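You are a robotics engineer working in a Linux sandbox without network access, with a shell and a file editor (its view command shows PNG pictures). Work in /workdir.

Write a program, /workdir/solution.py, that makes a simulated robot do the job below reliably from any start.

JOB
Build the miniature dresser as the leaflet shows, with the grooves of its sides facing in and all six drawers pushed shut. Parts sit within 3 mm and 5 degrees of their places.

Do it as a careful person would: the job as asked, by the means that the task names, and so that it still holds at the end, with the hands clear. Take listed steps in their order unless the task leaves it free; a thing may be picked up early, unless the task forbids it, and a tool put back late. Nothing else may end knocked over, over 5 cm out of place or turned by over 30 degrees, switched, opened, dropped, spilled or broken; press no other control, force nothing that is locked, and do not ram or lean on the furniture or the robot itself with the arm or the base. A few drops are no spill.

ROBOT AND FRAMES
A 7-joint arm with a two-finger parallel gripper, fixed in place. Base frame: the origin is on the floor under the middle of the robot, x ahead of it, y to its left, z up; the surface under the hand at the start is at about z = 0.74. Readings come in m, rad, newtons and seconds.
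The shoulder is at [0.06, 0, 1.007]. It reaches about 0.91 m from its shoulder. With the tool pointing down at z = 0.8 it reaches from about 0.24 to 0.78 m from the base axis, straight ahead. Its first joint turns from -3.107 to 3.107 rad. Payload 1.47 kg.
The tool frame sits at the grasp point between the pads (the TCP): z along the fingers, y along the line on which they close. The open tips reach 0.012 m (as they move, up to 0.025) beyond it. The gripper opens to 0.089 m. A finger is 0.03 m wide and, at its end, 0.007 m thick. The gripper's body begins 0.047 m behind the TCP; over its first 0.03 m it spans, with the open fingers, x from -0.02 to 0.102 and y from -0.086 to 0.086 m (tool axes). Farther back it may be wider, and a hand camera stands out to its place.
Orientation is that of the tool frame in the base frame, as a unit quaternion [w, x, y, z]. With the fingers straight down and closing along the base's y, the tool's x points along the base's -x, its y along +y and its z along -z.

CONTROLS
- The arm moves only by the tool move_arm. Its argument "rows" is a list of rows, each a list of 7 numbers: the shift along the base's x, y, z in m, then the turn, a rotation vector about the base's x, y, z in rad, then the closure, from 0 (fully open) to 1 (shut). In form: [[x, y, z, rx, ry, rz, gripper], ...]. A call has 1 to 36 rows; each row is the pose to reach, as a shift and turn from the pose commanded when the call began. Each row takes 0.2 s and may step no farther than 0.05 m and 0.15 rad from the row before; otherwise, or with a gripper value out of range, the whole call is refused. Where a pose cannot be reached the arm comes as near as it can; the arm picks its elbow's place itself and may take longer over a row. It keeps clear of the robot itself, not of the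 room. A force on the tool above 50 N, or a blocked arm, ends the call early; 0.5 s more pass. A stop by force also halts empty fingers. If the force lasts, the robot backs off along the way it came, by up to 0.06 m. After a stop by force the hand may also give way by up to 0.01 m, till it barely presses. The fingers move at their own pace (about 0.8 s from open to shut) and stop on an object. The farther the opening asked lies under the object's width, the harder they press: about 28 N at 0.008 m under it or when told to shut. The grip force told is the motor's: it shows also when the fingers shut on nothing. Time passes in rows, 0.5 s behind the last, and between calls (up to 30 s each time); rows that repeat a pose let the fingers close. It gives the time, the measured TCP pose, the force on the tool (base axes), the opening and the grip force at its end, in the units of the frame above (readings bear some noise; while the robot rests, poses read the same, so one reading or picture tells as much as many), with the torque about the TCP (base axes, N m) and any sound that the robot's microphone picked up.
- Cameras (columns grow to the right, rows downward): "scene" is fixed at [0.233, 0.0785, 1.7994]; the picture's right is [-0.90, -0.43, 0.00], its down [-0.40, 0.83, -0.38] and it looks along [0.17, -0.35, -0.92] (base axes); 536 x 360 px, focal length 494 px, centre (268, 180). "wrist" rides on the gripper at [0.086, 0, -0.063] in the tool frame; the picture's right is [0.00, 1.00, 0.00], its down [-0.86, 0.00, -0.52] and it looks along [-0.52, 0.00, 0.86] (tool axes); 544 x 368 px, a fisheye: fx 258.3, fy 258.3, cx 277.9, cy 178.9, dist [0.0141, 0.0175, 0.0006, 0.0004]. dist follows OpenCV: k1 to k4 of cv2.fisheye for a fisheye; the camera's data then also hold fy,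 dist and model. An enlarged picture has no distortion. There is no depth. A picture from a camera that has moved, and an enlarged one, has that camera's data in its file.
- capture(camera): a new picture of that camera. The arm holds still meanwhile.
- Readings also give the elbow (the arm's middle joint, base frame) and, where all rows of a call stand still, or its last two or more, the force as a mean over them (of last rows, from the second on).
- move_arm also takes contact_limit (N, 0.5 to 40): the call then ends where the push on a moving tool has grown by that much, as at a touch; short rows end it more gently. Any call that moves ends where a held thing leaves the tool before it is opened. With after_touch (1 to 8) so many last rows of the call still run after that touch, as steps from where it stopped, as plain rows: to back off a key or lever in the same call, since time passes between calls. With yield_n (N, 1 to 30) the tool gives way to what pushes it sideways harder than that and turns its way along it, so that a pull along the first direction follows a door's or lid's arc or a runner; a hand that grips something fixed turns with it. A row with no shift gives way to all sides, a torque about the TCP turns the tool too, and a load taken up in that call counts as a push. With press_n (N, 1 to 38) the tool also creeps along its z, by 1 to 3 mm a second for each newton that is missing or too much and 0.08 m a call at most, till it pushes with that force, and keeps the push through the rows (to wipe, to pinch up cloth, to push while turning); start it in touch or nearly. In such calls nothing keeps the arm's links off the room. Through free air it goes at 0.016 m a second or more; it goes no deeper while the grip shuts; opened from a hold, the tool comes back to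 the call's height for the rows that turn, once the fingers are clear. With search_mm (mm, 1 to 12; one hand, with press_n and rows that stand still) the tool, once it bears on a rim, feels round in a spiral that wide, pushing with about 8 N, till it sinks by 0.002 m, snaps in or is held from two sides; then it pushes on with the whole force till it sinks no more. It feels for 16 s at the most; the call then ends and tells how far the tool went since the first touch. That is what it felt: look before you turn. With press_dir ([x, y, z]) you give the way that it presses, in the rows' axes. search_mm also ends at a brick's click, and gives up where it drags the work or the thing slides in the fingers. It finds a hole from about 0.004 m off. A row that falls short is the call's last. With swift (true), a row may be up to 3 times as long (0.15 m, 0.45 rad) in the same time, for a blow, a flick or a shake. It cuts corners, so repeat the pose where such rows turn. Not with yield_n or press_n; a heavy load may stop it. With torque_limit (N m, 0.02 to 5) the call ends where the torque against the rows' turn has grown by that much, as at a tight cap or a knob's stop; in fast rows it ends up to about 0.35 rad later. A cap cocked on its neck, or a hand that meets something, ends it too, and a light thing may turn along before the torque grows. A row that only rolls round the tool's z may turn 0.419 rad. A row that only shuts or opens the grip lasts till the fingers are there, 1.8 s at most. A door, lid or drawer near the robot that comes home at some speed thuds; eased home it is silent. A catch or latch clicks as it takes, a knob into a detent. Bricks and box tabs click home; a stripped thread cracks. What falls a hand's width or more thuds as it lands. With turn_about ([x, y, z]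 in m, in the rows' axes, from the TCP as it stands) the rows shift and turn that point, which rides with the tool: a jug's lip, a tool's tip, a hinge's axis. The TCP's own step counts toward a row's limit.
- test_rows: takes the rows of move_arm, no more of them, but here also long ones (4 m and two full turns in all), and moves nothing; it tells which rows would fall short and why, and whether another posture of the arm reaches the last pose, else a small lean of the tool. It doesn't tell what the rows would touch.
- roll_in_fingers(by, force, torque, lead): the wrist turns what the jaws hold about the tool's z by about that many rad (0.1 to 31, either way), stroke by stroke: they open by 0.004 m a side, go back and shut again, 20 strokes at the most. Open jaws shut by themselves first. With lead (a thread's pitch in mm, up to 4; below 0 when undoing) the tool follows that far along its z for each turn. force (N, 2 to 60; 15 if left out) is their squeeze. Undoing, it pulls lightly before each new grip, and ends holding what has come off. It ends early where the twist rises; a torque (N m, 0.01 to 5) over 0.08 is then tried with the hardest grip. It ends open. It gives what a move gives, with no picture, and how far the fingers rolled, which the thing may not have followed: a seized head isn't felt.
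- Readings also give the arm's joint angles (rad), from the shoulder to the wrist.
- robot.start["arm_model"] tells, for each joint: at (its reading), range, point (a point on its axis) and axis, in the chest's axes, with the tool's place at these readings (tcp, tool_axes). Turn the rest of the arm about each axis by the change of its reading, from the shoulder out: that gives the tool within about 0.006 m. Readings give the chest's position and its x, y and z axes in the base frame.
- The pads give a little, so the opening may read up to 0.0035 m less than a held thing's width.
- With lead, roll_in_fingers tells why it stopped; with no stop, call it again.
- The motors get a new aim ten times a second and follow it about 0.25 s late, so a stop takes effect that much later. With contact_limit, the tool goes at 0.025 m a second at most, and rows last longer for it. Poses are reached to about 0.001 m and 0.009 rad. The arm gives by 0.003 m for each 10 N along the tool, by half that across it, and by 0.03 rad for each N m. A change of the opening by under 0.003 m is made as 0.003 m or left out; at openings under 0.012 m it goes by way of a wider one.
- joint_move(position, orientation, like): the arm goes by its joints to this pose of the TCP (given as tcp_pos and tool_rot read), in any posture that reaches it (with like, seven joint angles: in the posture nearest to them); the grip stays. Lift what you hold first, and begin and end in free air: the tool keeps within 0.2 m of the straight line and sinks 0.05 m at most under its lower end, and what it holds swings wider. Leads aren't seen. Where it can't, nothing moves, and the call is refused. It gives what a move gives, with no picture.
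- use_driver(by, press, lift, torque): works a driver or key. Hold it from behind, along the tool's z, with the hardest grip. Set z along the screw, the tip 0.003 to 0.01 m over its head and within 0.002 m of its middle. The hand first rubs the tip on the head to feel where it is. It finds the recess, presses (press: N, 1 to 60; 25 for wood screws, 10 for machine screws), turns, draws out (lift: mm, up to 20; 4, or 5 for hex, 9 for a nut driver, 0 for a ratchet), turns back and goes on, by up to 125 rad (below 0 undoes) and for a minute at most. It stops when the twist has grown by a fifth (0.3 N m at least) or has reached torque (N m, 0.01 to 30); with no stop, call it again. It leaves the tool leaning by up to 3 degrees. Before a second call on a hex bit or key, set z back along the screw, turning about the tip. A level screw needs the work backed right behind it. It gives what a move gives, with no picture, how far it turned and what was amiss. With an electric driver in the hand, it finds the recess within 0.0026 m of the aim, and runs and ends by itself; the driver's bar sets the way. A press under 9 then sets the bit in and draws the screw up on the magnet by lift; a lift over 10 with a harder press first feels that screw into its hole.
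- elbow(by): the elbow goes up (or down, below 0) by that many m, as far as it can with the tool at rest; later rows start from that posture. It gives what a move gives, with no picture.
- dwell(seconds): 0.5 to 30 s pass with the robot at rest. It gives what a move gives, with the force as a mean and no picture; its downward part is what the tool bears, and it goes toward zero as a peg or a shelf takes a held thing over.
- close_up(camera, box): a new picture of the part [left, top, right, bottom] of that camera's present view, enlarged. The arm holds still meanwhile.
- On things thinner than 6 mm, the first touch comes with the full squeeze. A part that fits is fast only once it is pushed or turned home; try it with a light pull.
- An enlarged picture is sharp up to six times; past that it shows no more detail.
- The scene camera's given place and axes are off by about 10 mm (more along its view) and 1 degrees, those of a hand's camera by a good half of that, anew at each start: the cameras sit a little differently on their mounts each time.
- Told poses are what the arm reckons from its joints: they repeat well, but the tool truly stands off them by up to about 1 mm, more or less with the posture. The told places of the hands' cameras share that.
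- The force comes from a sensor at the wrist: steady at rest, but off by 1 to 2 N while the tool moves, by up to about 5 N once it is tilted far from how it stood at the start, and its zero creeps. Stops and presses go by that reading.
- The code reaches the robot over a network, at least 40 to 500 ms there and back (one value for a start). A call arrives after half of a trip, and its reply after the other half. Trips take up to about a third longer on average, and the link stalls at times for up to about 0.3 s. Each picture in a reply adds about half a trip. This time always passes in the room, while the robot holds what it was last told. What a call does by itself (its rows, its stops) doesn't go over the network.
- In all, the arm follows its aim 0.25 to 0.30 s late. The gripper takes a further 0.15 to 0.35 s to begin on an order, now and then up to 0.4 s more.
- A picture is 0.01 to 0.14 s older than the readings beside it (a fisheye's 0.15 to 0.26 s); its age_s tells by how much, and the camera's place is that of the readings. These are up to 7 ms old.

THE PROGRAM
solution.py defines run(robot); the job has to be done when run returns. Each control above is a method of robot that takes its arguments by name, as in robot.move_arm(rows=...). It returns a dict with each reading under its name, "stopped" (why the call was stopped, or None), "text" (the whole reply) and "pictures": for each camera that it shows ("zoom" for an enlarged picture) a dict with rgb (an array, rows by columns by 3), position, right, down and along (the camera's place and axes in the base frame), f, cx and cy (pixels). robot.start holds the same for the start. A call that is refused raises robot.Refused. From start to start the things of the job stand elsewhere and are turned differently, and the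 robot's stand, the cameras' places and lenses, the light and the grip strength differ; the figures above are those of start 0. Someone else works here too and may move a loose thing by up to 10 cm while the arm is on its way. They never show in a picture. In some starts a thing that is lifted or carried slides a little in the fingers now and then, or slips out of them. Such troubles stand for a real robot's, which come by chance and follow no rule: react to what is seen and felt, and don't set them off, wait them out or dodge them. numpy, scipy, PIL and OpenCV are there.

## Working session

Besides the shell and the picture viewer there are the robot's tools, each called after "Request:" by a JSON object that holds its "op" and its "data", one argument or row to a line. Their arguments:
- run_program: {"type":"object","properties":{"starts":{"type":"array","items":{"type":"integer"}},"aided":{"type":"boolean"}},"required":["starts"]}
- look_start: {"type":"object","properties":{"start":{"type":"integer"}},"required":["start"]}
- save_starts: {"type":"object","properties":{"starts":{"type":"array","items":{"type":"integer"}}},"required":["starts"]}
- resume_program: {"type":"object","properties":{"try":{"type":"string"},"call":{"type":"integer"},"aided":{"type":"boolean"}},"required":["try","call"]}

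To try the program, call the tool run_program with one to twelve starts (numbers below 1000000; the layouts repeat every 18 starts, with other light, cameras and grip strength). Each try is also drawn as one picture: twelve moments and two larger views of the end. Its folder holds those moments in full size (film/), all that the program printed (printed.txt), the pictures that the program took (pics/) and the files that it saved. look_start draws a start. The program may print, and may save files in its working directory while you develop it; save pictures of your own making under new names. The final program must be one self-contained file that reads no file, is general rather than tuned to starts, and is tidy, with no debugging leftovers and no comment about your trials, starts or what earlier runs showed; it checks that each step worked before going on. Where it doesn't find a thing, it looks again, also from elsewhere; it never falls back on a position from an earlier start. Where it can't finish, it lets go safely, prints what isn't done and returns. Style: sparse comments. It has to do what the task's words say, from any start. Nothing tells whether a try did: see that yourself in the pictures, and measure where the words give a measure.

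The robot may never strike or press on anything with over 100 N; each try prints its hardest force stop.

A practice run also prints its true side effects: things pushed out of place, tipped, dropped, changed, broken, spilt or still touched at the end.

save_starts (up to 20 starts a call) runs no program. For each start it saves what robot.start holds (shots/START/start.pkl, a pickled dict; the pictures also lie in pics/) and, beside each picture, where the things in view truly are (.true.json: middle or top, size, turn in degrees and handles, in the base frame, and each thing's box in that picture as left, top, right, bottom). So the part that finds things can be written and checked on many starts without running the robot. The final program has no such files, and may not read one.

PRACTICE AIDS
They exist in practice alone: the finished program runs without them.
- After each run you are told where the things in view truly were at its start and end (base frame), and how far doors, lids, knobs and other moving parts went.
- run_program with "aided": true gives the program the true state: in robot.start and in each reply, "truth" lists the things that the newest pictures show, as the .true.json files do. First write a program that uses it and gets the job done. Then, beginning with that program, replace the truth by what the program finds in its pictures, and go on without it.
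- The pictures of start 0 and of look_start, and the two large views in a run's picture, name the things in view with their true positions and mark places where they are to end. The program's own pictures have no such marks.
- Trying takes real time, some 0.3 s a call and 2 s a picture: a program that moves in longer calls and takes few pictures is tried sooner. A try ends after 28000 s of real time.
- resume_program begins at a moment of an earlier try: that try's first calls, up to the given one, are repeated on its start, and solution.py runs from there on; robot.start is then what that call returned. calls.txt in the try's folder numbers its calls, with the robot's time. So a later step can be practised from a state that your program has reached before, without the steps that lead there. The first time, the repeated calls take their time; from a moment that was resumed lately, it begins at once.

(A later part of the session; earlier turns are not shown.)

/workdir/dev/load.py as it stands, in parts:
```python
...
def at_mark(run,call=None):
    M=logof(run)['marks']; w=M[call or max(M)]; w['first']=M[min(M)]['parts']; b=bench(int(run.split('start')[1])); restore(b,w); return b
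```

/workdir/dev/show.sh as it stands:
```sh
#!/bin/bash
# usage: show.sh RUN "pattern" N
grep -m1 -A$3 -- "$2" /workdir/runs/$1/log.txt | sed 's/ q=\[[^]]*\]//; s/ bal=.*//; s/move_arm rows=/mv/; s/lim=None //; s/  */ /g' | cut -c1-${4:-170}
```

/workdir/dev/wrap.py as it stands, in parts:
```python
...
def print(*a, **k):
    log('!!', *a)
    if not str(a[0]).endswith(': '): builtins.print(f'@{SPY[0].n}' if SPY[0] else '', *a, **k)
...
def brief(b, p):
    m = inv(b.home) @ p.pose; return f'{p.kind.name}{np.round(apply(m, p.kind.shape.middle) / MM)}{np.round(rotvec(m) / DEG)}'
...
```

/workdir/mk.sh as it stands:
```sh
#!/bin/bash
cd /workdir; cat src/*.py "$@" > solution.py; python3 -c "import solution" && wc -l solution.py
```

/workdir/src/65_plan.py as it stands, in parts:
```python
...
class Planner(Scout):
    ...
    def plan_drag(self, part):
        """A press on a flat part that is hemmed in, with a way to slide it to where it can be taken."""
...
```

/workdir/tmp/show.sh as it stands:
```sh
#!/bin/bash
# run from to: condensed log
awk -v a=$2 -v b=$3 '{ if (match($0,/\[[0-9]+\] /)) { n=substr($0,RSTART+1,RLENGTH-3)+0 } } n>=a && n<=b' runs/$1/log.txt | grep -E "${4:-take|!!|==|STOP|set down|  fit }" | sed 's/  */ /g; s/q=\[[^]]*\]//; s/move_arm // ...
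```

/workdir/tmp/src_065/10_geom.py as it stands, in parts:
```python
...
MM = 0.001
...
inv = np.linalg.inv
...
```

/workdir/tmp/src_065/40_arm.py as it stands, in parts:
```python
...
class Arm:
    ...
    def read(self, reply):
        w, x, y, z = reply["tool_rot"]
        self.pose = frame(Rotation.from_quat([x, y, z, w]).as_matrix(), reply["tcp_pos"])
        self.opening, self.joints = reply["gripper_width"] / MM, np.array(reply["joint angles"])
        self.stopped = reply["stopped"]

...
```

```bash
cd /workdir && bash tmp/show.sh 067_start146 0 120 'take|!!|==|STOP|set down|  fit .*back|route|planned|OFF' 190 | head -110
```

```text
== back mark 2 t=451
!! drag back[-168. 92. -1.][ -3. -146. 102.] back[-147. 68. -18.][-90. -0. 0.]
 take back[-168. 92. -1.][ -3. -146. 102.] cost 0.51 room 0 g [ 0. -27. 68.] [-0. 1. 0.] [ 0.81 0.4 -0.07 1.98 -0.43 0.55 2.18]
 route slack 1.06 z 272
 fit 1 @7 back: d=[-0.46 -0.3 0.34][-0.52 0.17 -0.01] sup=0.71 bal=0.49 ev=68 n=308
 [8] rows=31 lim=3.0 t=469.8 p=[535.3 368.4 787.5] F=[-0.2 -0.5 -0.2] w=20.0  STOP stopped in row 19: the force on the tool changed by as much as was asked
 OFF [-1.6 -0.7 -2.9] 0.24430883743148435
 OFF [-1.31 -0.4 -2.16] 0.40820893528221464
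== back mark 11 t=479
!! drag back[-147. 68. -18.][-90. -0. 0.] back[-215. 69. -12.][-102. -0. -0.]
 take back[-147. 68. -18.][-90. -0. 0.] cost 1.77 room 0 g [ -0. -30. 84.] [0. 0.71 0.71] [ 0.84 0.4 -0.13 2.11 -1.55 0.45 2.15]
 route slack 1.23 z 120
 OFF [-1.81 -0.54 -3.08] 0.6250004839269112
 OFF [-1.41 -0.44 -2.27] 0.5492191794193886
 OFF [-1.51 -0.44 -2.37] 0.46616402054708517
 fit 2 @16 back: d=[-3.01 10.83 0.41][ 0.05 0.57 -1.97] sup=0.72 bal=0.43 ev=59 n=254
 fit 3 @16 back: d=[4.6 8.43 0.19][ 0.02 -0.19 -2.01] sup=0.64 bal=0.40 ev=55 n=254
 fit 4 @16 back: d=[-0.35 8.03 -2.67][-0.09 0.26 -1.94] sup=0.71 bal=0.43 ev=58 n=251
 fit 5 @16 back: d=[-6.67 7.54 0.33][ 0.36 1.86 -2.18] sup=0.68 bal=0.42 ev=60 n=252
 fit 6 @16 back: d=[6.6 8.63 3.35][ 1.38 0.66 -1.85] sup=0.43 bal=0.18 ev=14 n=246
 fit 7 @16 back: d=[-10.96 10.87 0.43][-0.1 0.7 -1.93] sup=0.71 bal=0.43 ev=59 n=254
== back mark 16 t=487
!! drag back[-150. 79. -18.][-90. 2. -1.] back[-147. 68. -18.][-90. -0. 0.]
 take back[-150. 79. -18.][-90. 2. -1.] cost 0.30 room 0 g [ 0. -27. 34.] [-0. 1. -0.] [ 0.64 0.52 0. 1.72 0.01 0.89 -0.37]
 route slack 1.17 z 80
 planned [ 0.64 0.5 0. 1.71 0.01 0.92 -0.37]
 fit 8 @22 back: d=[ 0.13 -3.36 0.16][-0.04 -0.2 -0.15] sup=0.73 bal=0.56 ev=70 n=295
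 [23] rows=31 lim=3.0 t=506.6 p=[526.3 350.1 778. ] F=[ 0.1 -0.5 0.1] w=20.0  STOP stopped in row 20: the force on the tool changed by as much as was asked
 OFF [4.53 0.75 0.3 ] 0.6620247047353454
 OFF [ 0.2 0.1 -4.9] 0.11457490865970782
 OFF [-0.56 0.2 -4.59] 1.1569543989166676e-15
== back mark 26 t=514
!! drag back[-147. 68. -18.][-90. -0. 0.] back[-215. 69. -12.][-102. -0. -0.]
 take back[-147. 68. -18.][-90. -0. 0.] cost 1.73 room 0 g [ -0. -30. 84.] [0. 0.71 0.71] [ 0.84 0.4 -0.13 2.11 -1.55 0.45 2.15]
 route slack 1.13 z 80
!! back: the arm was stopped on its way (out of reach)
 route slack 1.30 z 160
 planned [ 0.94 0.2 -0.04 1.95 -0.63 0.74 1.32]
 route slack 1.22 z 192
 route slack 1.25 z 192
== back mark 41 t=540
!! drag back[-147. 69. -18.][-90. 2. -1.] back[-215. 69. -12.][-102. -0. -0.]
 take back[-147. 69. -18.][-90. 2. -1.] cost 2.69 room 0 g [-26. -30. 81.] [0. 0.64 0.77] [ 0.92 0.46 -0.12 2.05 -1.6 0.57 2.29]
 route slack 1.22 z 272
 fit 15 @46 back: d=[-0.01 0.18 0.46][0.18 0.47 0.29] sup=0.81 bal=0.47 ev=61 n=184
 [47] rows=32 lim=3.0 t=557.3 p=[568.8 371.4 775.9] F=[ 0.5 -0.1 0.7] w=20.3  STOP stopped in row 26: the force on the tool changed by as much as was asked
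 OFF [ 2.36 -1.78 -2.7 ] 0.6165284899579553
== back mark 51 t=570
 take back[-215. 69. -12.][-102. -0. -0.] cost 2.00 room 13 g [ 16. 0. 105.] [ 0. 0. -1.] [ 1.04 0.37 -0.05 2.18 -1.53 0.69 0.75]
 route slack 1.17 z 80
 fit 16 @56 back: d=[10.25 -1.49 0.04][0.11 0.42 0.25] sup=0.81 bal=0.62 ev=84 n=261
== back mark 56 t=580
 take back[-205. 67. -12.][78. 1. -0.] cost 1.43 room 13 g [ -0. 0. 105.] [ 0. 0. -1.] [ 1.05 0.37 -0.05 2.17 -1.53 0.69 0.76]
 fit 17 @60 back: d=[-1.12 -0.97 0.47][-0.12 -0.07 -0.08] sup=0.83 bal=0.59 ev=90 n=271
 OFF [0.97 0.45 2.94] 0.4315233171368771
 fit 18 @66 back held: d=[-0. 1.22 0. ][-0.29 -0. 0.13] sup=0.45 bal=0.19 ev=24 n=165
 fit 19 @66 back held: d=[0.47 0. 3.28][-0. 0.58 0. ] sup=0.46 bal=0.22 ev=21 n=183
 fit 20 @66 back held: d=[-0. 1.22 0. ][-0.29 -0. 0.13] sup=0.45 bal=0.19 ev=24 n=165
 fit 21 @66 back held: d=[ 1.29 -0. 2.15][-0. 0.88 -0. ] sup=0.45 bal=0.25 ev=21 n=185
!! back: the back has slid in the fingers
 fit 22 @68 back held: d=[-0. -0.11 -0. ][0.12 0. 0.06] sup=0.51 bal=0.36 ev=37 n=189
 fit 23 @68 back held: d=[-0.02 -0. -0.11][ 0. -0.02 -0. ] sup=0.50 bal=0.36 ev=35 n=188
 fit 24 @68 back held: d=[-0. -0.11 -0. ][0.12 0. 0.06] sup=0.51 bal=0.36 ev=37 n=189
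 fit 25 @68 back held: d=[-0.75 -0.01 -1.87][ 0. 0.45 -0. ] sup=0.53 bal=0.35 ev=39 n=186
 set down [-269.77 35.41 -19.56]
 route slack 1.30 z 160
 planned [ 0.84 0.58 -0.01 1.37 -0.05 1.15 -0.72]
 fit 26 @73 back held: d=[-0.01 0.33 -0.01][ 0.51 -0. 0.17] sup=0.69 bal=0.49 ev=52 n=226
 fit 27 @73 back held: d=[-0.09 -0. -0.25][ 0. -0.02 -0. ] sup=0.70 bal=0.53 ev=53 n=225
 fit 28 @73 back held: d=[-0.01 0.33 -0.01][ 0.51 -0. 0.17] sup=0.69 bal=0.49 ev=52 n=226
 fit 29 @73 back held: d=[-0.91 -0.01 -2.24][ 0. 0.51 -0.01] sup=0.71 bal=0.54 ev=55 n=227
 [74] rows=36 lim=4.0 t=627.7 p=[495.8 466.1 866.1] F=[ 0.5 -0.3 -0.1] w=4.1  STOP stopped in row 26: the force on the tool changed by as much as was asked
 OFF [-0.41 0.69 -1.23] 0.5838636756102399
 route slack 1.25 z 158
 OFF [-0.63 0.35 -1.17] 0.5697929486522122
 OFF [-0.83 0.45 -1.47] 0.7128691139962671
 route slack 1.22 z 192
== back mark 89 t=653
 take back[-272. 31. 27.][ 6. -1. 0.] cost 0.23 room 9 g [-31. 0. 93.] [ 0. 0. -1.] [ 0.9 0.69 -0.01 1.29 -0.09 1.11 -0.64]
 route slack 1.22 z 272
 OFF [ 0.71 -1.14 1.55] 0.34166896140032754
 fit 37 @93 back: d=[0. 0.19 0. ][-0.16 0. -0.2 ] sup=0.68 bal=0.43 ev=61 n=268
 fit 38 @93 back: d=[ 0.3 0. -0. ][-0. -0. -0.] sup=0.69 bal=0.49 ev=62 n=270
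 fit 39 @98 back held: d=[-0. 0.48 -0. ][ 0.11 -0. -0.13] sup=0.60 bal=0.44 ev=29 n=166
 fit 40 @98 back held: d=[-0.52 -0. -2.44][-0. 0.7 0. ] sup=0.67 bal=0.54 ev=34 n=169
 fit 41 @98 back held: d=[-0. 0.48 -0. ][ 0.11 -0. -0.13] sup=0.60 bal=0.44 ev=29 n=166
 fit 42 @98 back held: d=[-0.83 -0. -2.08][-0. 0.96 0. ] sup=0.67 bal=0.57 ev=33 n=163
 route slack 1.24 z 160
 fit 43 @102 back held: d=[-0. 0.11 -0. ][-0.02 -0. 0.03] sup=0.60 bal=0.47 ev=22 n=125
 fit 44 @102 back held: d=[-0.45 -0. -2.08][-0. 0.56 0. ] sup=0.66 bal=0.54 ev=26 n=123
 fit 45 @102 back held: d=[-0. 0.11 -0. ][-0.02 -0. 0.03] sup=0.60 bal=0.47 ev=22 n=125
 fit 46 @102 back held: d=[-0.79 -0. -1.95][-0. 0.91 0. ] sup=0.65 bal=0.57 ev=26 n=126
 fit 48 @105 back held: d=[-0. 0.11 -0. ][ 0.02 -0. -0.03] sup=0.62 bal=0.50 ev=24 n=126
 fit 49 @105 back held: d=[-0.43 -0. -2.04][-0. 0.59 0. ] sup=0.67 bal=0.54 ev=26 n=123
 fit 50 @105 back held: d=[-0. 0.11 -0. ][ 0.02 -0. -0.03] sup=0.62 bal=0.50 ev=24 n=126
 fit 51 @105 back held: d=[-0.77 -0. -1.96][-0. 0.92 0. ] sup=0.68 bal=0.59 ev=27 n=124
 fit 53 @109 back held: d=[-0. 0.22 -0. ][0.2 0. 0.42] sup=0.61 bal=0.37 ev=23 n=112
 fit 54 @109 back held: d=[-0.65 -0. -2.25][-0. 0.37 0. ] sup=0.65 bal=0.46 ev=25 n=117
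 fit 55 @109 back held: d=[-0. 0.22 -0. ][0.2 0. 0.42] sup=0.61 bal=0.37 ev=23 n=112
 fit 56 @109 back held: d=[-1.11 0. -1.91][-0. 0.5 0. ] sup=0.66 bal=0.50 ev=26 n=116
== back mark 111 t=700
 route slack 1.22 z 160
 fit 59 @114 back: d=[-0.17 -0.07 -0.41][-0.02 -0.09 0.03] sup=0.85 bal=0.33 ev=37 n=143
 fit 60 @114 back: d=[ 1.3 -0.67 -5.8 ][0.16 0.02 0.15] sup=0.81 bal=0.29 ev=36 n=146
 route slack 1.25 z 163
 fit 62 @117 back: d=[ 0.28 0.03 -1. ][-0.54 -0.05 0.08] sup=0.76 bal=0.48 ev=41 n=142
!! done ['left side', 'right side', 'divider', 'back']
!! drift [0.04 0.62] -0.1
 route slack 1.24 z 163
!! Not done: top, lower left shelf, lower right shelf, upper left shelf, upper right shelf, bottom left drawer, bottom right drawer, middle left drawer, middle right drawer, upper left drawe
```

View /workdir/runs/067_start146/film.png

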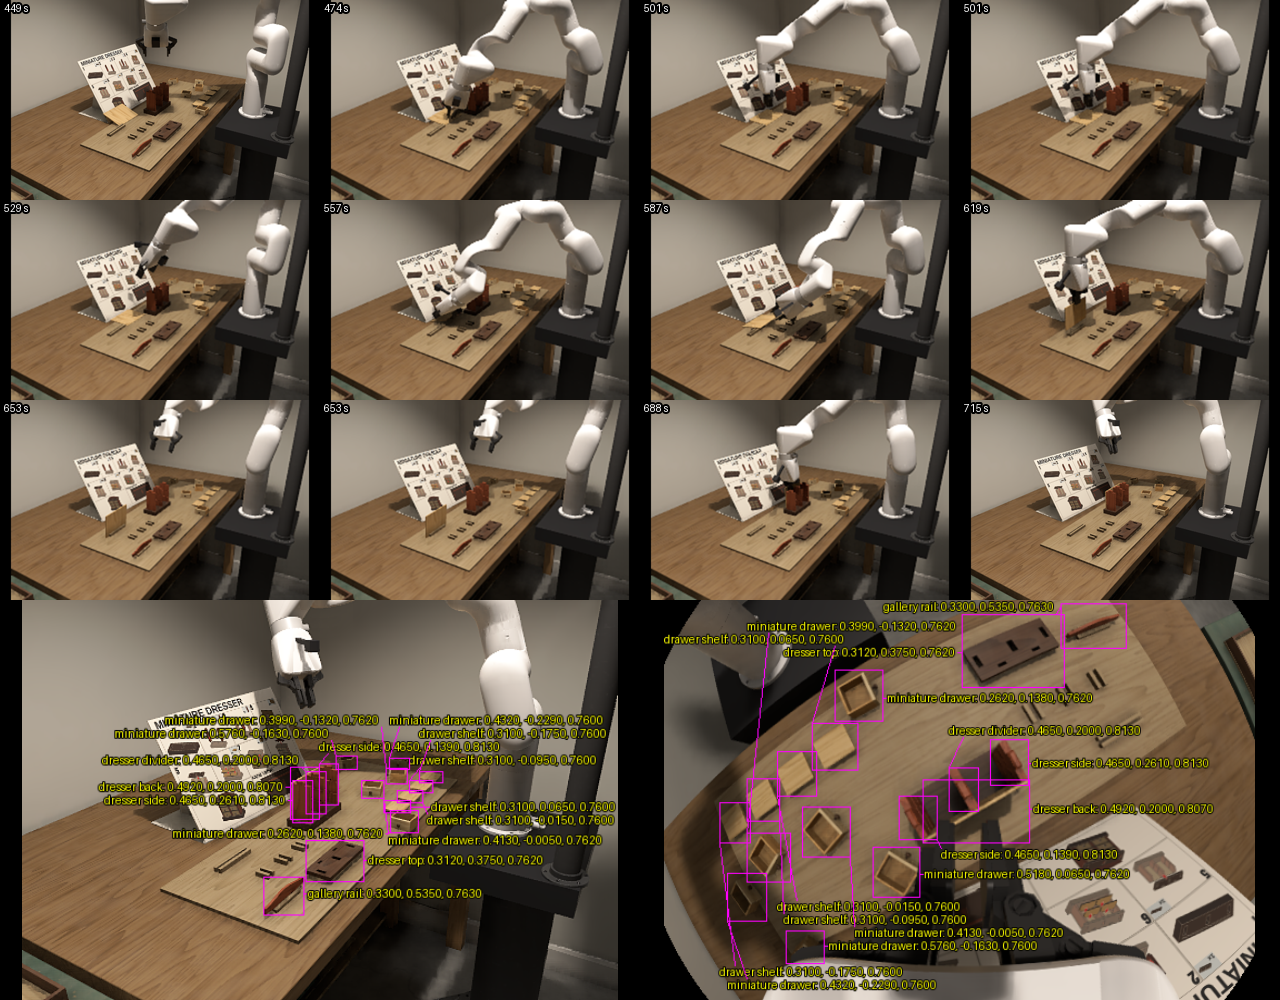

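```bash
cd /workdir && grep -n -E '\[(2[2-9]|3[0-2])\] ' runs/067_start146/log.txt | cut -c1-260; grep -n -E '\[(7[0-9])\] ' runs/067_start146/log.txt | cut -c1-220; cat src/50_bench.py
```

```text
41:  [23] move_arm rows=31 lim=3.0 t=506.6 p=[526.3 350.1 778. ] F=[ 0.1 -0.5  0.1] w=20.0 q=[ 0.62  0.61  0.03  1.76 -0.02  0.77 -0.35] STOP stopped in row 20: the force on the tool changed by as much as was asked; the commanded pose now lies on the row's lin
42:  [24] move_arm rows=9 lim=None t=509.4 p=[523.4 347.4 778.3] F=[ 3.6 -0.4  6.5] w=20.3 q=[ 0.61  0.6   0.04  1.79 -0.02  0.74 -0.38] 
44:  [25] move_arm rows=8 lim=None t=512.0 p=[523.6 347.5 787.4] F=[ 0.4 -0.6 -0.8] w=20.0 q=[ 0.61  0.58  0.04  1.79 -0.02  0.76 -0.38] 
46:  [26] move_arm rows=7 lim=None t=514.4 p=[522.5 346.7 842.8] F=[ 0.  -0.6 -0.9] w=20.0 q=[ 0.6   0.48  0.05  1.77 -0.02  0.87 -0.38] 
52:  [27] move_arm rows=13 lim=None t=518.6 p=[534.  352.6 842. ] F=[ 0.3 -0.2 -0.1] w=20.0 q=[ 1.48  0.53 -0.85  2.12 -1.14  0.17  1.9 ] 
55:  [28] move_arm rows=7 lim=None t=521.0 p=[478.  416.9 959.8] F=[ 0.1 -0.4 -0.2] w=20.0 q=[ 1.4   0.24 -0.54  1.95 -0.47  0.7   1.23] 
57:  [29] joint_move rows=0 lim=None t=522.8 p=[478.3 416.7 959.6] F=[-0.1 -0.5 -0.4] w=20.0 q=[ 0.93  0.21 -0.04  1.94 -0.63  0.75  1.32] 
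58:  [30] move_arm rows=1 lim=None t=525.0 p=[478.2 416.8 959.8] F=[ 0.  -0.5 -0.4] w=88.7 q=[ 0.94  0.21 -0.04  1.94 -0.62  0.75  1.32] 
119:  [70] joint_move rows=0 lim=None t=617.2 p=[495.4 466.2 928.6] F=[ 0.1 -0.2 -1. ] w=4.1 q=[ 0.82  0.58  0.02  1.36 -0.07  1.16 -0.71] 
120:  [71] move_arm rows=1 lim=None t=619.2 p=[495.3 466.5 900.9] F=[ 0.1 -0.4 -0.9] w=4.1 q=[ 0.82  0.6   0.02  1.41 -0.07  1.09 -0.7 ] 
125:  [74] move_arm rows=36 lim=4.0 t=627.7 p=[495.8 466.1 866.1] F=[ 0.5 -0.3 -0.1] w=4.1 q=[ 0.81  0.62  0.03  1.48 -0.08  0.99 -0.69] STOP stopped in row 26: the force on the tool changed by as much as was asked; the 
126:  [75] move_arm rows=1 lim=None t=629.3 p=[494.9 466.2 866.3] F=[ 0.  -0.4 -0.6] w=11.9 q=[ 0.81  0.63  0.03  1.47 -0.08  1.   -0.69] 
127:  [76] move_arm rows=8 lim=None t=632.7 p=[490.9 466.2 924.7] F=[-0.2 -0.4 -0.7] w=11.9 q=[ 0.81  0.56  0.04  1.4  -0.08  1.13 -0.69] 
130:  [77] move_arm rows=7 lim=None t=635.2 p=[518.5 479.1 958.4] F=[ 0.  -0.5 -0.3] w=11.9 q=[ 0.5   0.44  0.25  1.64  0.43  0.76 -1.12] 
132:  [78] move_arm rows=1 lim=None t=637.6 p=[518.3 479.2 958.1] F=[ 0.  -0.4 -0.3] w=88.7 q=[ 0.5   0.44  0.25  1.64  0.43  0.76 -1.12] 
# ---------------------------------------------------------------- what stands where

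class Bench:
    """The known parts, with clearance checks, routes and measurements.

    `home` is the dresser's frame as it was first found, and stays with the board. The base is loose, so `site`
    follows it.
    """

    def __init__(self, robot):
        self.robot, self.arm = robot, Arm(robot)
        self.home, self.base, self.parts = np.eye(4), Part(KINDS["base"], np.eye(4)), []
        self.held, self.hold, self.racks, self.stands = None, np.eye(4), np.zeros((0, 3)), []
        self.floor, self.board_hue, self.leaflet = TABLE, None, leaflet(-330, 330, 105)
        self.failed, self.suspects, self.setbacks, self.dice = [], [], 0, np.random.default_rng(0)

    @property
    def site(self):
        return self.base.pose

    @property
    def board(self):
        return self.home[2, 3] + BOARD * MM

    @property
    def built(self):
        return [self.base] + [p for p in self.parts if p.slot]

    @property
    def loose(self):
        return [p for p in self.parts if not p.slot and p is not self.held]

    def cloud(self, *skip):
        """Points on everything that the hand may meet."""
        sheet = np.linspace(*self.leaflet.edges.swapaxes(0, 1), 40).reshape(-1, 3)
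        return np.vstack([apply(self.home, sheet)] + [apply(p.pose, p.kind.bulk.skin) for p in [self.base] + self.parts
                                                      if p is not self.held and p not in skip])

    def clearance(self, body, pose, cloud):
        corners = apply(inv(self.home) @ pose, body.corners)
        return min(body.distance(apply(inv(pose), cloud)), corners[:, 2].min() / MM - self.floor,
                   DECK.depth(corners).min() / MM, self.leaflet.depth(corners).min() / MM)

    def free(self, tool, cloud):
        """Clearance (mm) of the hand as it is now, and of what it holds, with the tool at this pose."""
        least = self.clearance(Hand.at(self.arm.opening), tool, cloud)
        return min(least, self.clearance(self.held.kind.bulk, tool @ self.hold, cloud)) if self.held else least

    # ------------------------------------------------------------ routes

    def perch(self, tool, joints, height, cloud):
        """A roomy pose at this height, over the given one or beside it, with a free way to it and its posture."""
        rise = max(0.0, self.home[2, 3] + height * MM - tool[2, 3])
        inward = np.r_[(self.arm.chain.shoulder - tool[:3, 3])[:2], 0]
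        least, best, most = min(self.free(tool, cloud), 6) - 0.5, None, 0
        for pull in sorted({0, 30 * MM, 0.3 * rise, 0.6 * rise, rise, -0.4 * rise}, key=lambda p: (p < 0, p)):
            high = frame(pos=pull * inward / norm(inward) + [0, 0, rise]) @ tool
            room = self.free(high, cloud)
            posture = self.arm.chain.solve(high, joints) if room > most else None
            if posture is not None and apart(posture, joints) < 1.2 and all(
                    self.free(between(tool, high, s), cloud) > least for s in np.linspace(0.2, 0.95, 9) ** 2):
                best, most = (high, posture), room + 3
            if most > 28:
                break
        return best

    def route(self, goal, joints, cloud):
        """The lowest roomy way between two perches, else the least tight: its share of the room wanted, its poses
        and its last posture."""
        arm, best = self.arm, (0, None, None)
        for height in (50, 80, 120, 160, 200, 215, 230, 260, 300, 340, 380):
            first = self.perch(arm.aim, arm.joints, height, cloud)
            second = first and self.perch(goal, joints, height, cloud)
            if second:
                way = [first[0], *arm.chain.sweep(first[1], second[1]), second[0]]
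                slack = min(self.free(pose, cloud) / (12 + 50 * s * (1 - s))
                            for pose, s in zip(way, np.linspace(0, 1, len(way))))
                best = max(best, (slack, way, second[1]), key=lambda r: r[0])
                if slack > 1:
                    break
        return best

    def repose(self, joints, cloud):
        """Takes up the planned posture if the arm has strayed from it, high enough for the hand's swing."""
        arm, low = self.arm, self.arm.aim
        swing = arm.chain.line(arm.joints, joints, np.linspace(0, 1, 9))
        for rise in (0, 40, 80, 130) if np.abs(joints - arm.joints).max() > 0.3 else ():
            up = shift(z=rise)
            if min(self.free(up @ pose, cloud) for pose in swing) > 18 and arm.chain.solve(up @ low, joints) is not None:
                if rise:
                    arm.go(up @ low)
                arm.repose(joints)
                if rise:
                    arm.go(low)
                return

    def travel(self, goal, joints, least=0.45):
        """Rises as far as needed, swings over, and comes down to the goal."""
        arm, cloud = self.arm, self.cloud()
        if apart(joints, arm.joints) > 0.35 or any(
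                self.free(between(arm.aim, goal, s), cloud) < 8 for s in np.linspace(0, 1, 8)):
            slack, way, posture = self.route(goal, joints, cloud)
            if slack < least:
                raise Trouble("there is no free way")
            if not arm.move((way[0], 30), *((pose, 48 if slack > 1 else 14) for pose in way)):
                raise Trouble(f"the arm was stopped on its way ({arm.stopped or 'out of reach'})")
            self.repose(posture, cloud)
        if not np.allclose(arm.aim, goal):
            arm.go(goal)

    def vantage(self, point, distance, side, lean):
        """The tool's pose from which the camera looks at the point from this far."""
        rot = (self.home @ turn("z", side) @ DOWN @ turn("y", -lean))[:3, :3]
        return frame(rot, point - rot @ (CAMERA @ shift(z=distance))[:3, 3])

    def posture(self, goal):
        found = self.arm.chain.postures(goal)
        return min(found, key=lambda q: 4 * abs(q[2]) + np.abs(q - self.arm.joints).max()) if found else None

    def visit(self, goals):
        """Goes to the first of these poses that can be reached in free air."""
        cloud = self.cloud()
        for goal in goals:
            joints = self.posture(goal) if self.free(goal, cloud) > 15 else None
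            if joints is not None and abs(joints[2]) < 0.5 and 0.8 < joints[3] < 2.8:
                try:
                    self.travel(goal, joints, 0.8)
                    return True
                except Trouble:
                    pass
        return False

    def overlook(self, point, distance):
        """Brings the camera over a point, as upright as the reach allows and with little turning."""
        goals = [(tilt, self.vantage(point, distance, side, tilt - 31))
                 for tilt in (0, 10, 20, 30, 42) for side in range(0, 360, 30)]
        goals.sort(key=lambda g: 5 * g[0] + gap(self.arm.aim, g[1])[1])
        return self.visit(goal for _, goal in goals)

    # ------------------------------------------------------------ measurements

    def covers(self, view, part):
        """The bodies that may hide this part in the view."""
        camera, eye, found = inv(view.pose), view.pose[:3, 3], []
        ray = part.centre - eye
        for other in ([] if part.kind is self.base.kind else [self.base]) + self.parts:
            share = np.clip((other.centre - eye) @ ray / (ray @ ray), 0, 1)
            if other is not part and (norm(eye + share * ray - other.centre)
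                                      < other.kind.bulk.radius + share * part.kind.bulk.radius):
                found.append((other.kind.bulk, camera @ other.pose))
        if view.tool is not None:
            found.append((Hand.at(view.opening).shown, camera @ view.tool))
        return found

    def fit(self, parts, views, pivot, sigma, shape=None):
        """Fits these parts, as one rigid group, to the views; `motion` is how far they were off."""
        sigma = np.r_[spread(*sigma), [0.7 * MM] * 2 * len(views) * (len(views) > 1)]
        sights = [(view, shape or part.kind.bulk,
                   lambda d, k=6 + 2 * i, a=inv(view.pose) @ pivot, b=inv(pivot) @ part.pose:
                   frame(pos=np.r_[d[k:k + 2], 0, 0, 0][:3]) @ a @ twist(d) @ b,
                   self.covers(view, part)) for i, view in enumerate(views) for part in parts]
        fit = Fit(sights, sigma)
        fit.motion = pivot @ twist(fit.d) @ inv(pivot)
        return fit

    def measure(self, part, views, sigma, shape=None):
        """Fits one part, with its doubts given in the dresser's axes."""
        fit = self.fit([part], views, frame(self.site[:3, :3], part.centre), sigma, shape)
        fit.pose = fit.motion @ part.pose
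        return fit

    def study(self, part, view, pivot, sigma):
        """Fits one part to a view from the hand.

        Of a thin part that is seen edge on, the long edges fix its plane, and the short ones its place within that.
        """
        was, within = part.pose, np.array([True, False, True, False, True, False])
        if part.kind.thin and abs(was[:3, 1] @ pivot[:3, 1]) > 0.7:
            part.pose = self.fit([part], [view], pivot, np.where(within, 0.1, sigma)).motion @ was
            fit = self.fit([part], [view], pivot, np.where(within, sigma, 0.1), part.kind.shape.stressed(0.1, 3, 0.1))
        else:
            fit = self.fit([part], [view], pivot, sigma)
        fit.pose, part.pose = fit.motion @ part.pose, was
        return fit

    def calibrate(self):
        """Looks at the base from all round, to learn its pose and how the camera truly sits on the hand."""
        views, seen = [], []
        for side, lean in ((90, -28), (45, 12), (0, -25), (-45, 12), (-90, -28), (-135, -10), (135, -10), (180, -28)):
            if len(views) < 5 and self.visit([self.vantage(self.home[:3, 3], 240, side, lean)]):
                view = self.arm.look_at(self.base.corners, 20)
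                fit = self.measure(self.base, [view], (7, 7, 5, 1, 1, 1.5))
                if fit.support > 0.55:
                    views.append(view)
                    seen.append(apply(inv(view.pose) @ fit.pose, BASE.corners))
                    self.home = self.base.pose = level(between(self.home, fit.pose, 1 / len(views)))
        if len(views) < 3:
            raise Trouble("the base can't be seen well")
        home = self.home
        sigma = np.concatenate([spread(10, 10, 10, 0.1, 0.1, 3), spread(6, 6, 6, 0.7, 0.7, 0.7)]
                               + [spread(0.25, 0.25, 0.25, 0.04, 0.04, 0.04)] * len(views))
        sights = [(view, BASE, lambda d, v=view, k=12 + 6 * i:
                   inv(v.mounted(twist(d[6:12] + d[k:k + 6]))) @ home @ twist(d[:6]), self.covers(view, self.base))
                  for i, view in enumerate(views)]

        def misses(x):
            pixels = [v.pixels(apply(pose(x * sigma), BASE.corners)) - v.pixels(corners)
                      for (v, _, pose, _), corners in zip(sights, seen)]
            return np.r_[np.ravel(pixels), x]

        fit = Fit(sights, sigma, least_squares(misses, 0 * sigma).x * sigma, search=False)
        self.home = self.base.pose = home @ twist(fit.d[:6])
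        self.arm.mount = twist(fit.d[6:12])

    def follow(self, place):
        """Slides the dresser, with all that is fitted to it, over the board to this pose."""
        moved = level(inv(self.site) @ place)
        moved[2, 3] = 0
        motion = self.site @ moved @ inv(self.site)
        for part in self.built:
            part.pose = motion @ part.pose

    def match(self, view, slot):
        """Fits the dresser's carcass, as far as it stood before this slot's turn, to a view."""
        parts = [p for p in self.built if not p.slot or not (p.slot.slides or p.slot is slot)]
        pivot = self.site @ slot.at(slot.stroke / 2)
        fit = widen(lambda sigma: self.fit(parts, [view], pivot, sigma),
                    (1.5, 1.5, 0.5, 0.1, 0.1, 0.6), (0.62, 0.04, (6, 6, 0.5, 0.1, 0.1, 3)))
        fit.pose = fit.motion @ self.site
        return fit
```

```bash
cd /workdir && grep -l '!! drag' runs/*/log.txt | head -20; for f in $(grep -l '!! drag' runs/*/log.txt | head -12); do grep -B1 '!! drag' $f | head -4 | cut -c1-150; done; cat tmp/t_prop.py; cat dev/load.py
```

```text
runs/049_start0/log.txt
runs/051_start3/log.txt
runs/060_start124/log.txt
runs/061_start120/log.txt
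runs/061_start129/log.txt
runs/065_start147/log.txt
runs/066_start146/log.txt
runs/067_start146/log.txt
!! make room divider
!! drag divider[-244.  -40.   -4.][ -0. -90.   1.] divider[-227.  -30.   -4.][ -0. -90.   1.]
!! make room right side
!! drag side[-138.   13.  -16.][ -8. -90.  -8.] side[-138.   53.  -16.][ -8. -90.  -8.]
!! make room top
!! drag top[  3.  63. -16.][-0. -1. -0.] top[-97.  73. -16.][-0.  0. -0.]
!! make room rail
!! drag rail[-74.  75. -12.][-85. -37.  35.] rail[-114.   65.  -18.][-85. -36.  36.]
--
!! make room rail
!! make room upper right shelf
!! drag shelf[ 28. -86. -17.][   1.   -6. -161.] shelf[  37. -116.  -18.][   0.    0. -162.]
--
!! make room upper right shelf
!! make room upper right shelf
!! drag shelf[ 34. -72. -19.][  0.  -7. 180.] shelf[ 33. -92. -18.][ -0.  -0. 180.]
== back mark 2 t=451
!! drag back[-168.   92.   -1.][  -3. -146.  102.] back[-147.   68.  -18.][-90.  -0.   0.]
--
== back mark 10 t=477
== back mark 2 t=451
!! drag back[-168.   92.   -1.][  -3. -146.  102.] back[-147.   68.  -18.][-90.  -0.   0.]
--
== back mark 11 t=479
from dev.load import *
for a in sys.argv[1:]:
    run,k=a.split(':'); b=at_mark(run,int(k)); b.floor=TABLE
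    back=[p for p in b.loose if p.kind.name=='back'][0]
    for i in range(4):
        t=time.time(); h=b.plan_rack([back]); p=h or b.plan_prop(back)
        print(a,brief(b,back),p and (type(p).__name__,round(p.cost,1),np.round((inv(b.home)@p.tool)[:3,3]/MM),np.round((inv(b.home)@p.tool)[:3,2],2),p.joints),f'{time.time()-t:.0f}s')
        if h or not p: break
        back.pose=p.goal
import sys,pickle,json,time,glob,functools
sys.path.insert(0,'/workdir')
from solution import *
import solution
from PIL import Image
@functools.cache
def files(run):
    fs=[f for f in sorted(glob.glob(f'/workdir/runs/{run}/pics/*.png'),key=lambda f:int(f.split('/')[-1].split('_')[0])) if '/000_' not in f and f.count('.')==1]
    if 'RESUME = b' in open(f'/workdir/runs/{run}/solution.py').read(): fs=fs[next(i for i,f in enumerate(fs) if '_wrist' in f):]
    return fs
def pic(run,index):
    f=files(run)[index-1]; d=json.load(open(f[:-4]+'.json')); d['rgb']=np.array(Image.open(f).convert('RGB')); d['file']=f; return d
def views(run, items):
    vs=[]
    for index,tool,opening,pose in items:
        p=pic(run,index); v=View(p,tool,opening); v.pose=pose; v.file=p['file']; vs.append(v)
    return vs
def bench(start, cls=None):
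    class R: pass
    R.start=pickle.load(open(f'/workdir/shots/{start%18}/start.pkl','rb'))
    return (cls or Builder)(R)
@functools.cache
def logof(run): return pickle.load(open(f'/workdir/runs/{run}/log.pkl','rb'))
def case(run,k):
    F=logof(run)['fits'][k]; b=bench(int(run.split('start')[1])); restore(b,F['world']); vs=views(run,F['views'])
    parts=[([b.base]+b.parts)[p] if isinstance(p,int) else Part(KINDS[p[0]],p[1]) for p in F['parts']]
    return b,parts,vs,F
def draw(fits, view, colours=((0,255,0),(0,0,255),(255,200,0)), gamma=0.7):
    im=(255*(np.ascontiguousarray(view.rgb[...,::-1])/255)**gamma).astype(np.uint8)
    for fit,c in zip(fits,colours):
        for (v,shape,seen,covers),t in zip(fit.sights,getattr(fit,'traces',[])):
            if v is view:
                for p,w in zip(v.pixels(apply(seen(fit.d),t.points)),t.weight):
                    if w>0.05: cv2.circle(im,tuple(np.int32(p*16)),12,c,-1,cv2.LINE_AA,4)
    cv2.putText(im,' '.join(f'{f.support:.2f}' for f in fits),(4,530),0,0.6,(0,255,255),2)
    return im
def sheet(ims,cols,out='tmp/m.png',scale=1.0):
    ims=list(ims)+[0*ims[0]]*(-len(ims)%cols)
    m=np.vstack([np.hstack(ims[i:i+cols]) for i in range(0,len(ims),cols)]); cv2.imwrite(out,cv2.resize(m,None,fx=scale,fy=scale,interpolation=cv2.INTER_AREA))

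def at_mark(run,call=None):
    M=logof(run)['marks']; w=M[call or max(M)]; w['first']=M[min(M)]['parts']; b=bench(int(run.split('start')[1])); restore(b,w); return b
```

```bash
cd /workdir && awk 'length>123 {print FILENAME": "FNR": "length}' src/*.py; cat src/*.py > tmp/plain.py; python3 - <<'E'
import ast,re,collections
src=open('/workdir/tmp/plain.py').read()
tree=ast.parse(src)
defs=set()
for n in ast.walk(tree):
    if isinstance(n,(ast.FunctionDef,ast.ClassDef)): defs.add(n.name)
    elif isinstance(n,ast.Name) and isinstance(n.ctx,ast.Store): defs.add(n.id)
    elif isinstance(n,ast.Attribute) and isinstance(n.ctx,ast.Store): defs.add(n.attr)
    elif isinstance(n,(ast.Import,ast.ImportFrom)):
        for a in n.names: defs.add(a.asname or a.name)
    elif isinstance(n,ast.arg): defs.add(n.arg)
loads=collections.Counter()
for n in ast.walk(tree):
    if isinstance(n,ast.Name) and isinstance(n.ctx,ast.Load): loads[n.id]+=1
    elif isinstance(n,ast.Attribute) and isinstance(n.ctx,ast.Load): loads[n.attr]+=1
print(sorted(d for d in defs if not loads[d]))
# unused locals per function
for f in ast.walk(tree):
    if isinstance(f,ast.FunctionDef):
        st={n.id for n in ast.walk(f) if isinstance(n,ast.Name) and isinstance(n.ctx,ast.Store)}|{a.arg for a in f.args.args}
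        ld={n.id for n in ast.walk(f) if isinstance(n,ast.Name) and isinstance(n.ctx,ast.Load)}
        u=st-ld-{'_','self'}
        if u: print(f.name,u)
E
grep -n -E 'open\(|print\(|truth|import ' tmp/plain.py
```

```text
['_', 'run']
2:import collections
3:import contextlib
4:import copy
5:import functools
6:import heapq
7:import itertools
9:import cv2
10:import numpy as np
11:from scipy.optimize import least_squares
12:from scipy.spatial import ConvexHull, cKDTree
13:from scipy.spatial.transform import Rotation
14:from scipy.stats import theilslopes
2242:                print(f"{slot.name}: {trouble}")
2297:            print(f"Stopped: {trouble}.")
2299:    print(f"Not done: {', '.join(undone)}." if undone else "The dresser is built and its drawers are shut.")
```

```bash
cd /workdir && ./mk.sh dev/wrap.py && grep -B3 -A14 '!! drag' runs/065_start147/log.txt | cut -c1-170 | head -40; cat > tmp/t_drag.py <<'E'
from dev.load import *
for a in sys.argv[1:]:
    run,k,name=a.split(':'); b=at_mark(run,int(k))
    for part in [p for p in b.loose if p.kind.name==name]:
        t=time.time(); p=b.plan_drag(part)
        print(a,brief(b,part),p and (round(p.cost,1),np.round((inv(b.home)@p.tool)[:3,3]/MM),[np.round((inv(b.home)@q)[:3,3]/MM).tolist() for q in p.path],np.round((inv(b.home)@p.goal)[:3,3]/MM)),f'{time.time()-t:.0f}s')
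E
```

```text
2433 solution.py
  EXAMINED upper left shelf out 0.3 True site [0.83 1.27] -0.5
== upper right shelf mark 340 t=626
!! make room upper right shelf
!! drag shelf[ 34. -72. -19.][  0.  -7. 180.] shelf[ 33. -92. -18.][ -0.  -0. 180.]
  take shelf[ 34. -72. -19.][  0.  -7. 180.] cost 1.00 room 0 g [-3. -5. 31.] [-0.17 -0.3  -0.94] [ 1.34  0.15 -0.01  2.34 -0.75  0.52 -1.43]
  route slack 1.25 z 118
  [341] move_arm rows=7 lim=None t=641.7 p=[203.4 430.8 835.7] F=[ 0.  -0.2  0.1] w=72.4 q=[ 1.22  0.07  0.1   2.45 -0.77  0.5  -1.4 ] 
  [342] move_arm rows=1 lim=None t=642.6 p=[213.4 459.1 835.2] F=[ 0.1  0.1 -0.1] w=72.4 q=[ 1.22  0.15  0.11  2.34 -0.75  0.53 -1.43] 
  [343] move_arm rows=1 lim=None t=644.4 p=[213.1 458.9 835.3] F=[ 0.1  0.  -0.1] w=20.0 q=[ 1.22  0.15  0.11  2.34 -0.76  0.53 -1.42] 
  fit 150 @345 shelf: d=[ 1.61  2.72 -0.68][-3.62  0.72  0.39] sup=0.69 bal=0.51 ev=58 n=314
  [346] move_arm rows=23 lim=3.0 t=651.1 p=[241.1 469.5 782.4] F=[-0.1 -0.2  0.5] w=20.0 q=[ 1.16  0.34  0.08  2.25 -0.78  0.45 -1.46] STOP stopped in row 19: the force o
  [347] move_arm rows=10 lim=None t=653.8 p=[228.5 457.7 781.5] F=[2.1 1.  5.2] w=20.0 q=[ 1.18  0.3   0.08  2.31 -0.81  0.43 -1.4 ] 
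   OFF [ 1.73  2.15 -0.9 ] 0.5933689326138455
  [348] move_arm rows=8 lim=None t=656.2 p=[208.  450.6 832.5] F=[ 0.   0.  -0.2] w=20.0 q=[ 1.17  0.14  0.16  2.36 -0.67  0.53 -1.51] 
  [349] move_arm rows=1 lim=None t=657.2 p=[208.9 450.2 837.5] F=[ 0.  -0.1  0. ] w=20.0 q=[ 1.17  0.13  0.16  2.36 -0.66  0.55 -1.51] 
== upper right shelf mark 349 t=657
  take shelf[ 33. -92. -18.][ -0.  -0. 180.] cost 2.97 room 9 g [ -0. -25.  21.] [-0.  0. -1.] [ 1.26  0.17  0.    2.26  0.    0.71 -2.66]
  route slack 1.25 z 69
```

```bash
cd /workdir && python3 -m tmp.t_drag 065_start147:340:shelf 2>&1 | tail -5; python3 -m tmp.t_plan 2>&1 | tail -5
```

```text
 065_start147:340:shelf shelf[ 34. -72. -19.][  0.  -7. 180.] (np.float64(1.1), array([ 36., -70.,  12.]), [[36.0, -80.0, 12.0], [36.0, -90.0, 12.0]], array([ 33., -92., -18.])) 14s
```

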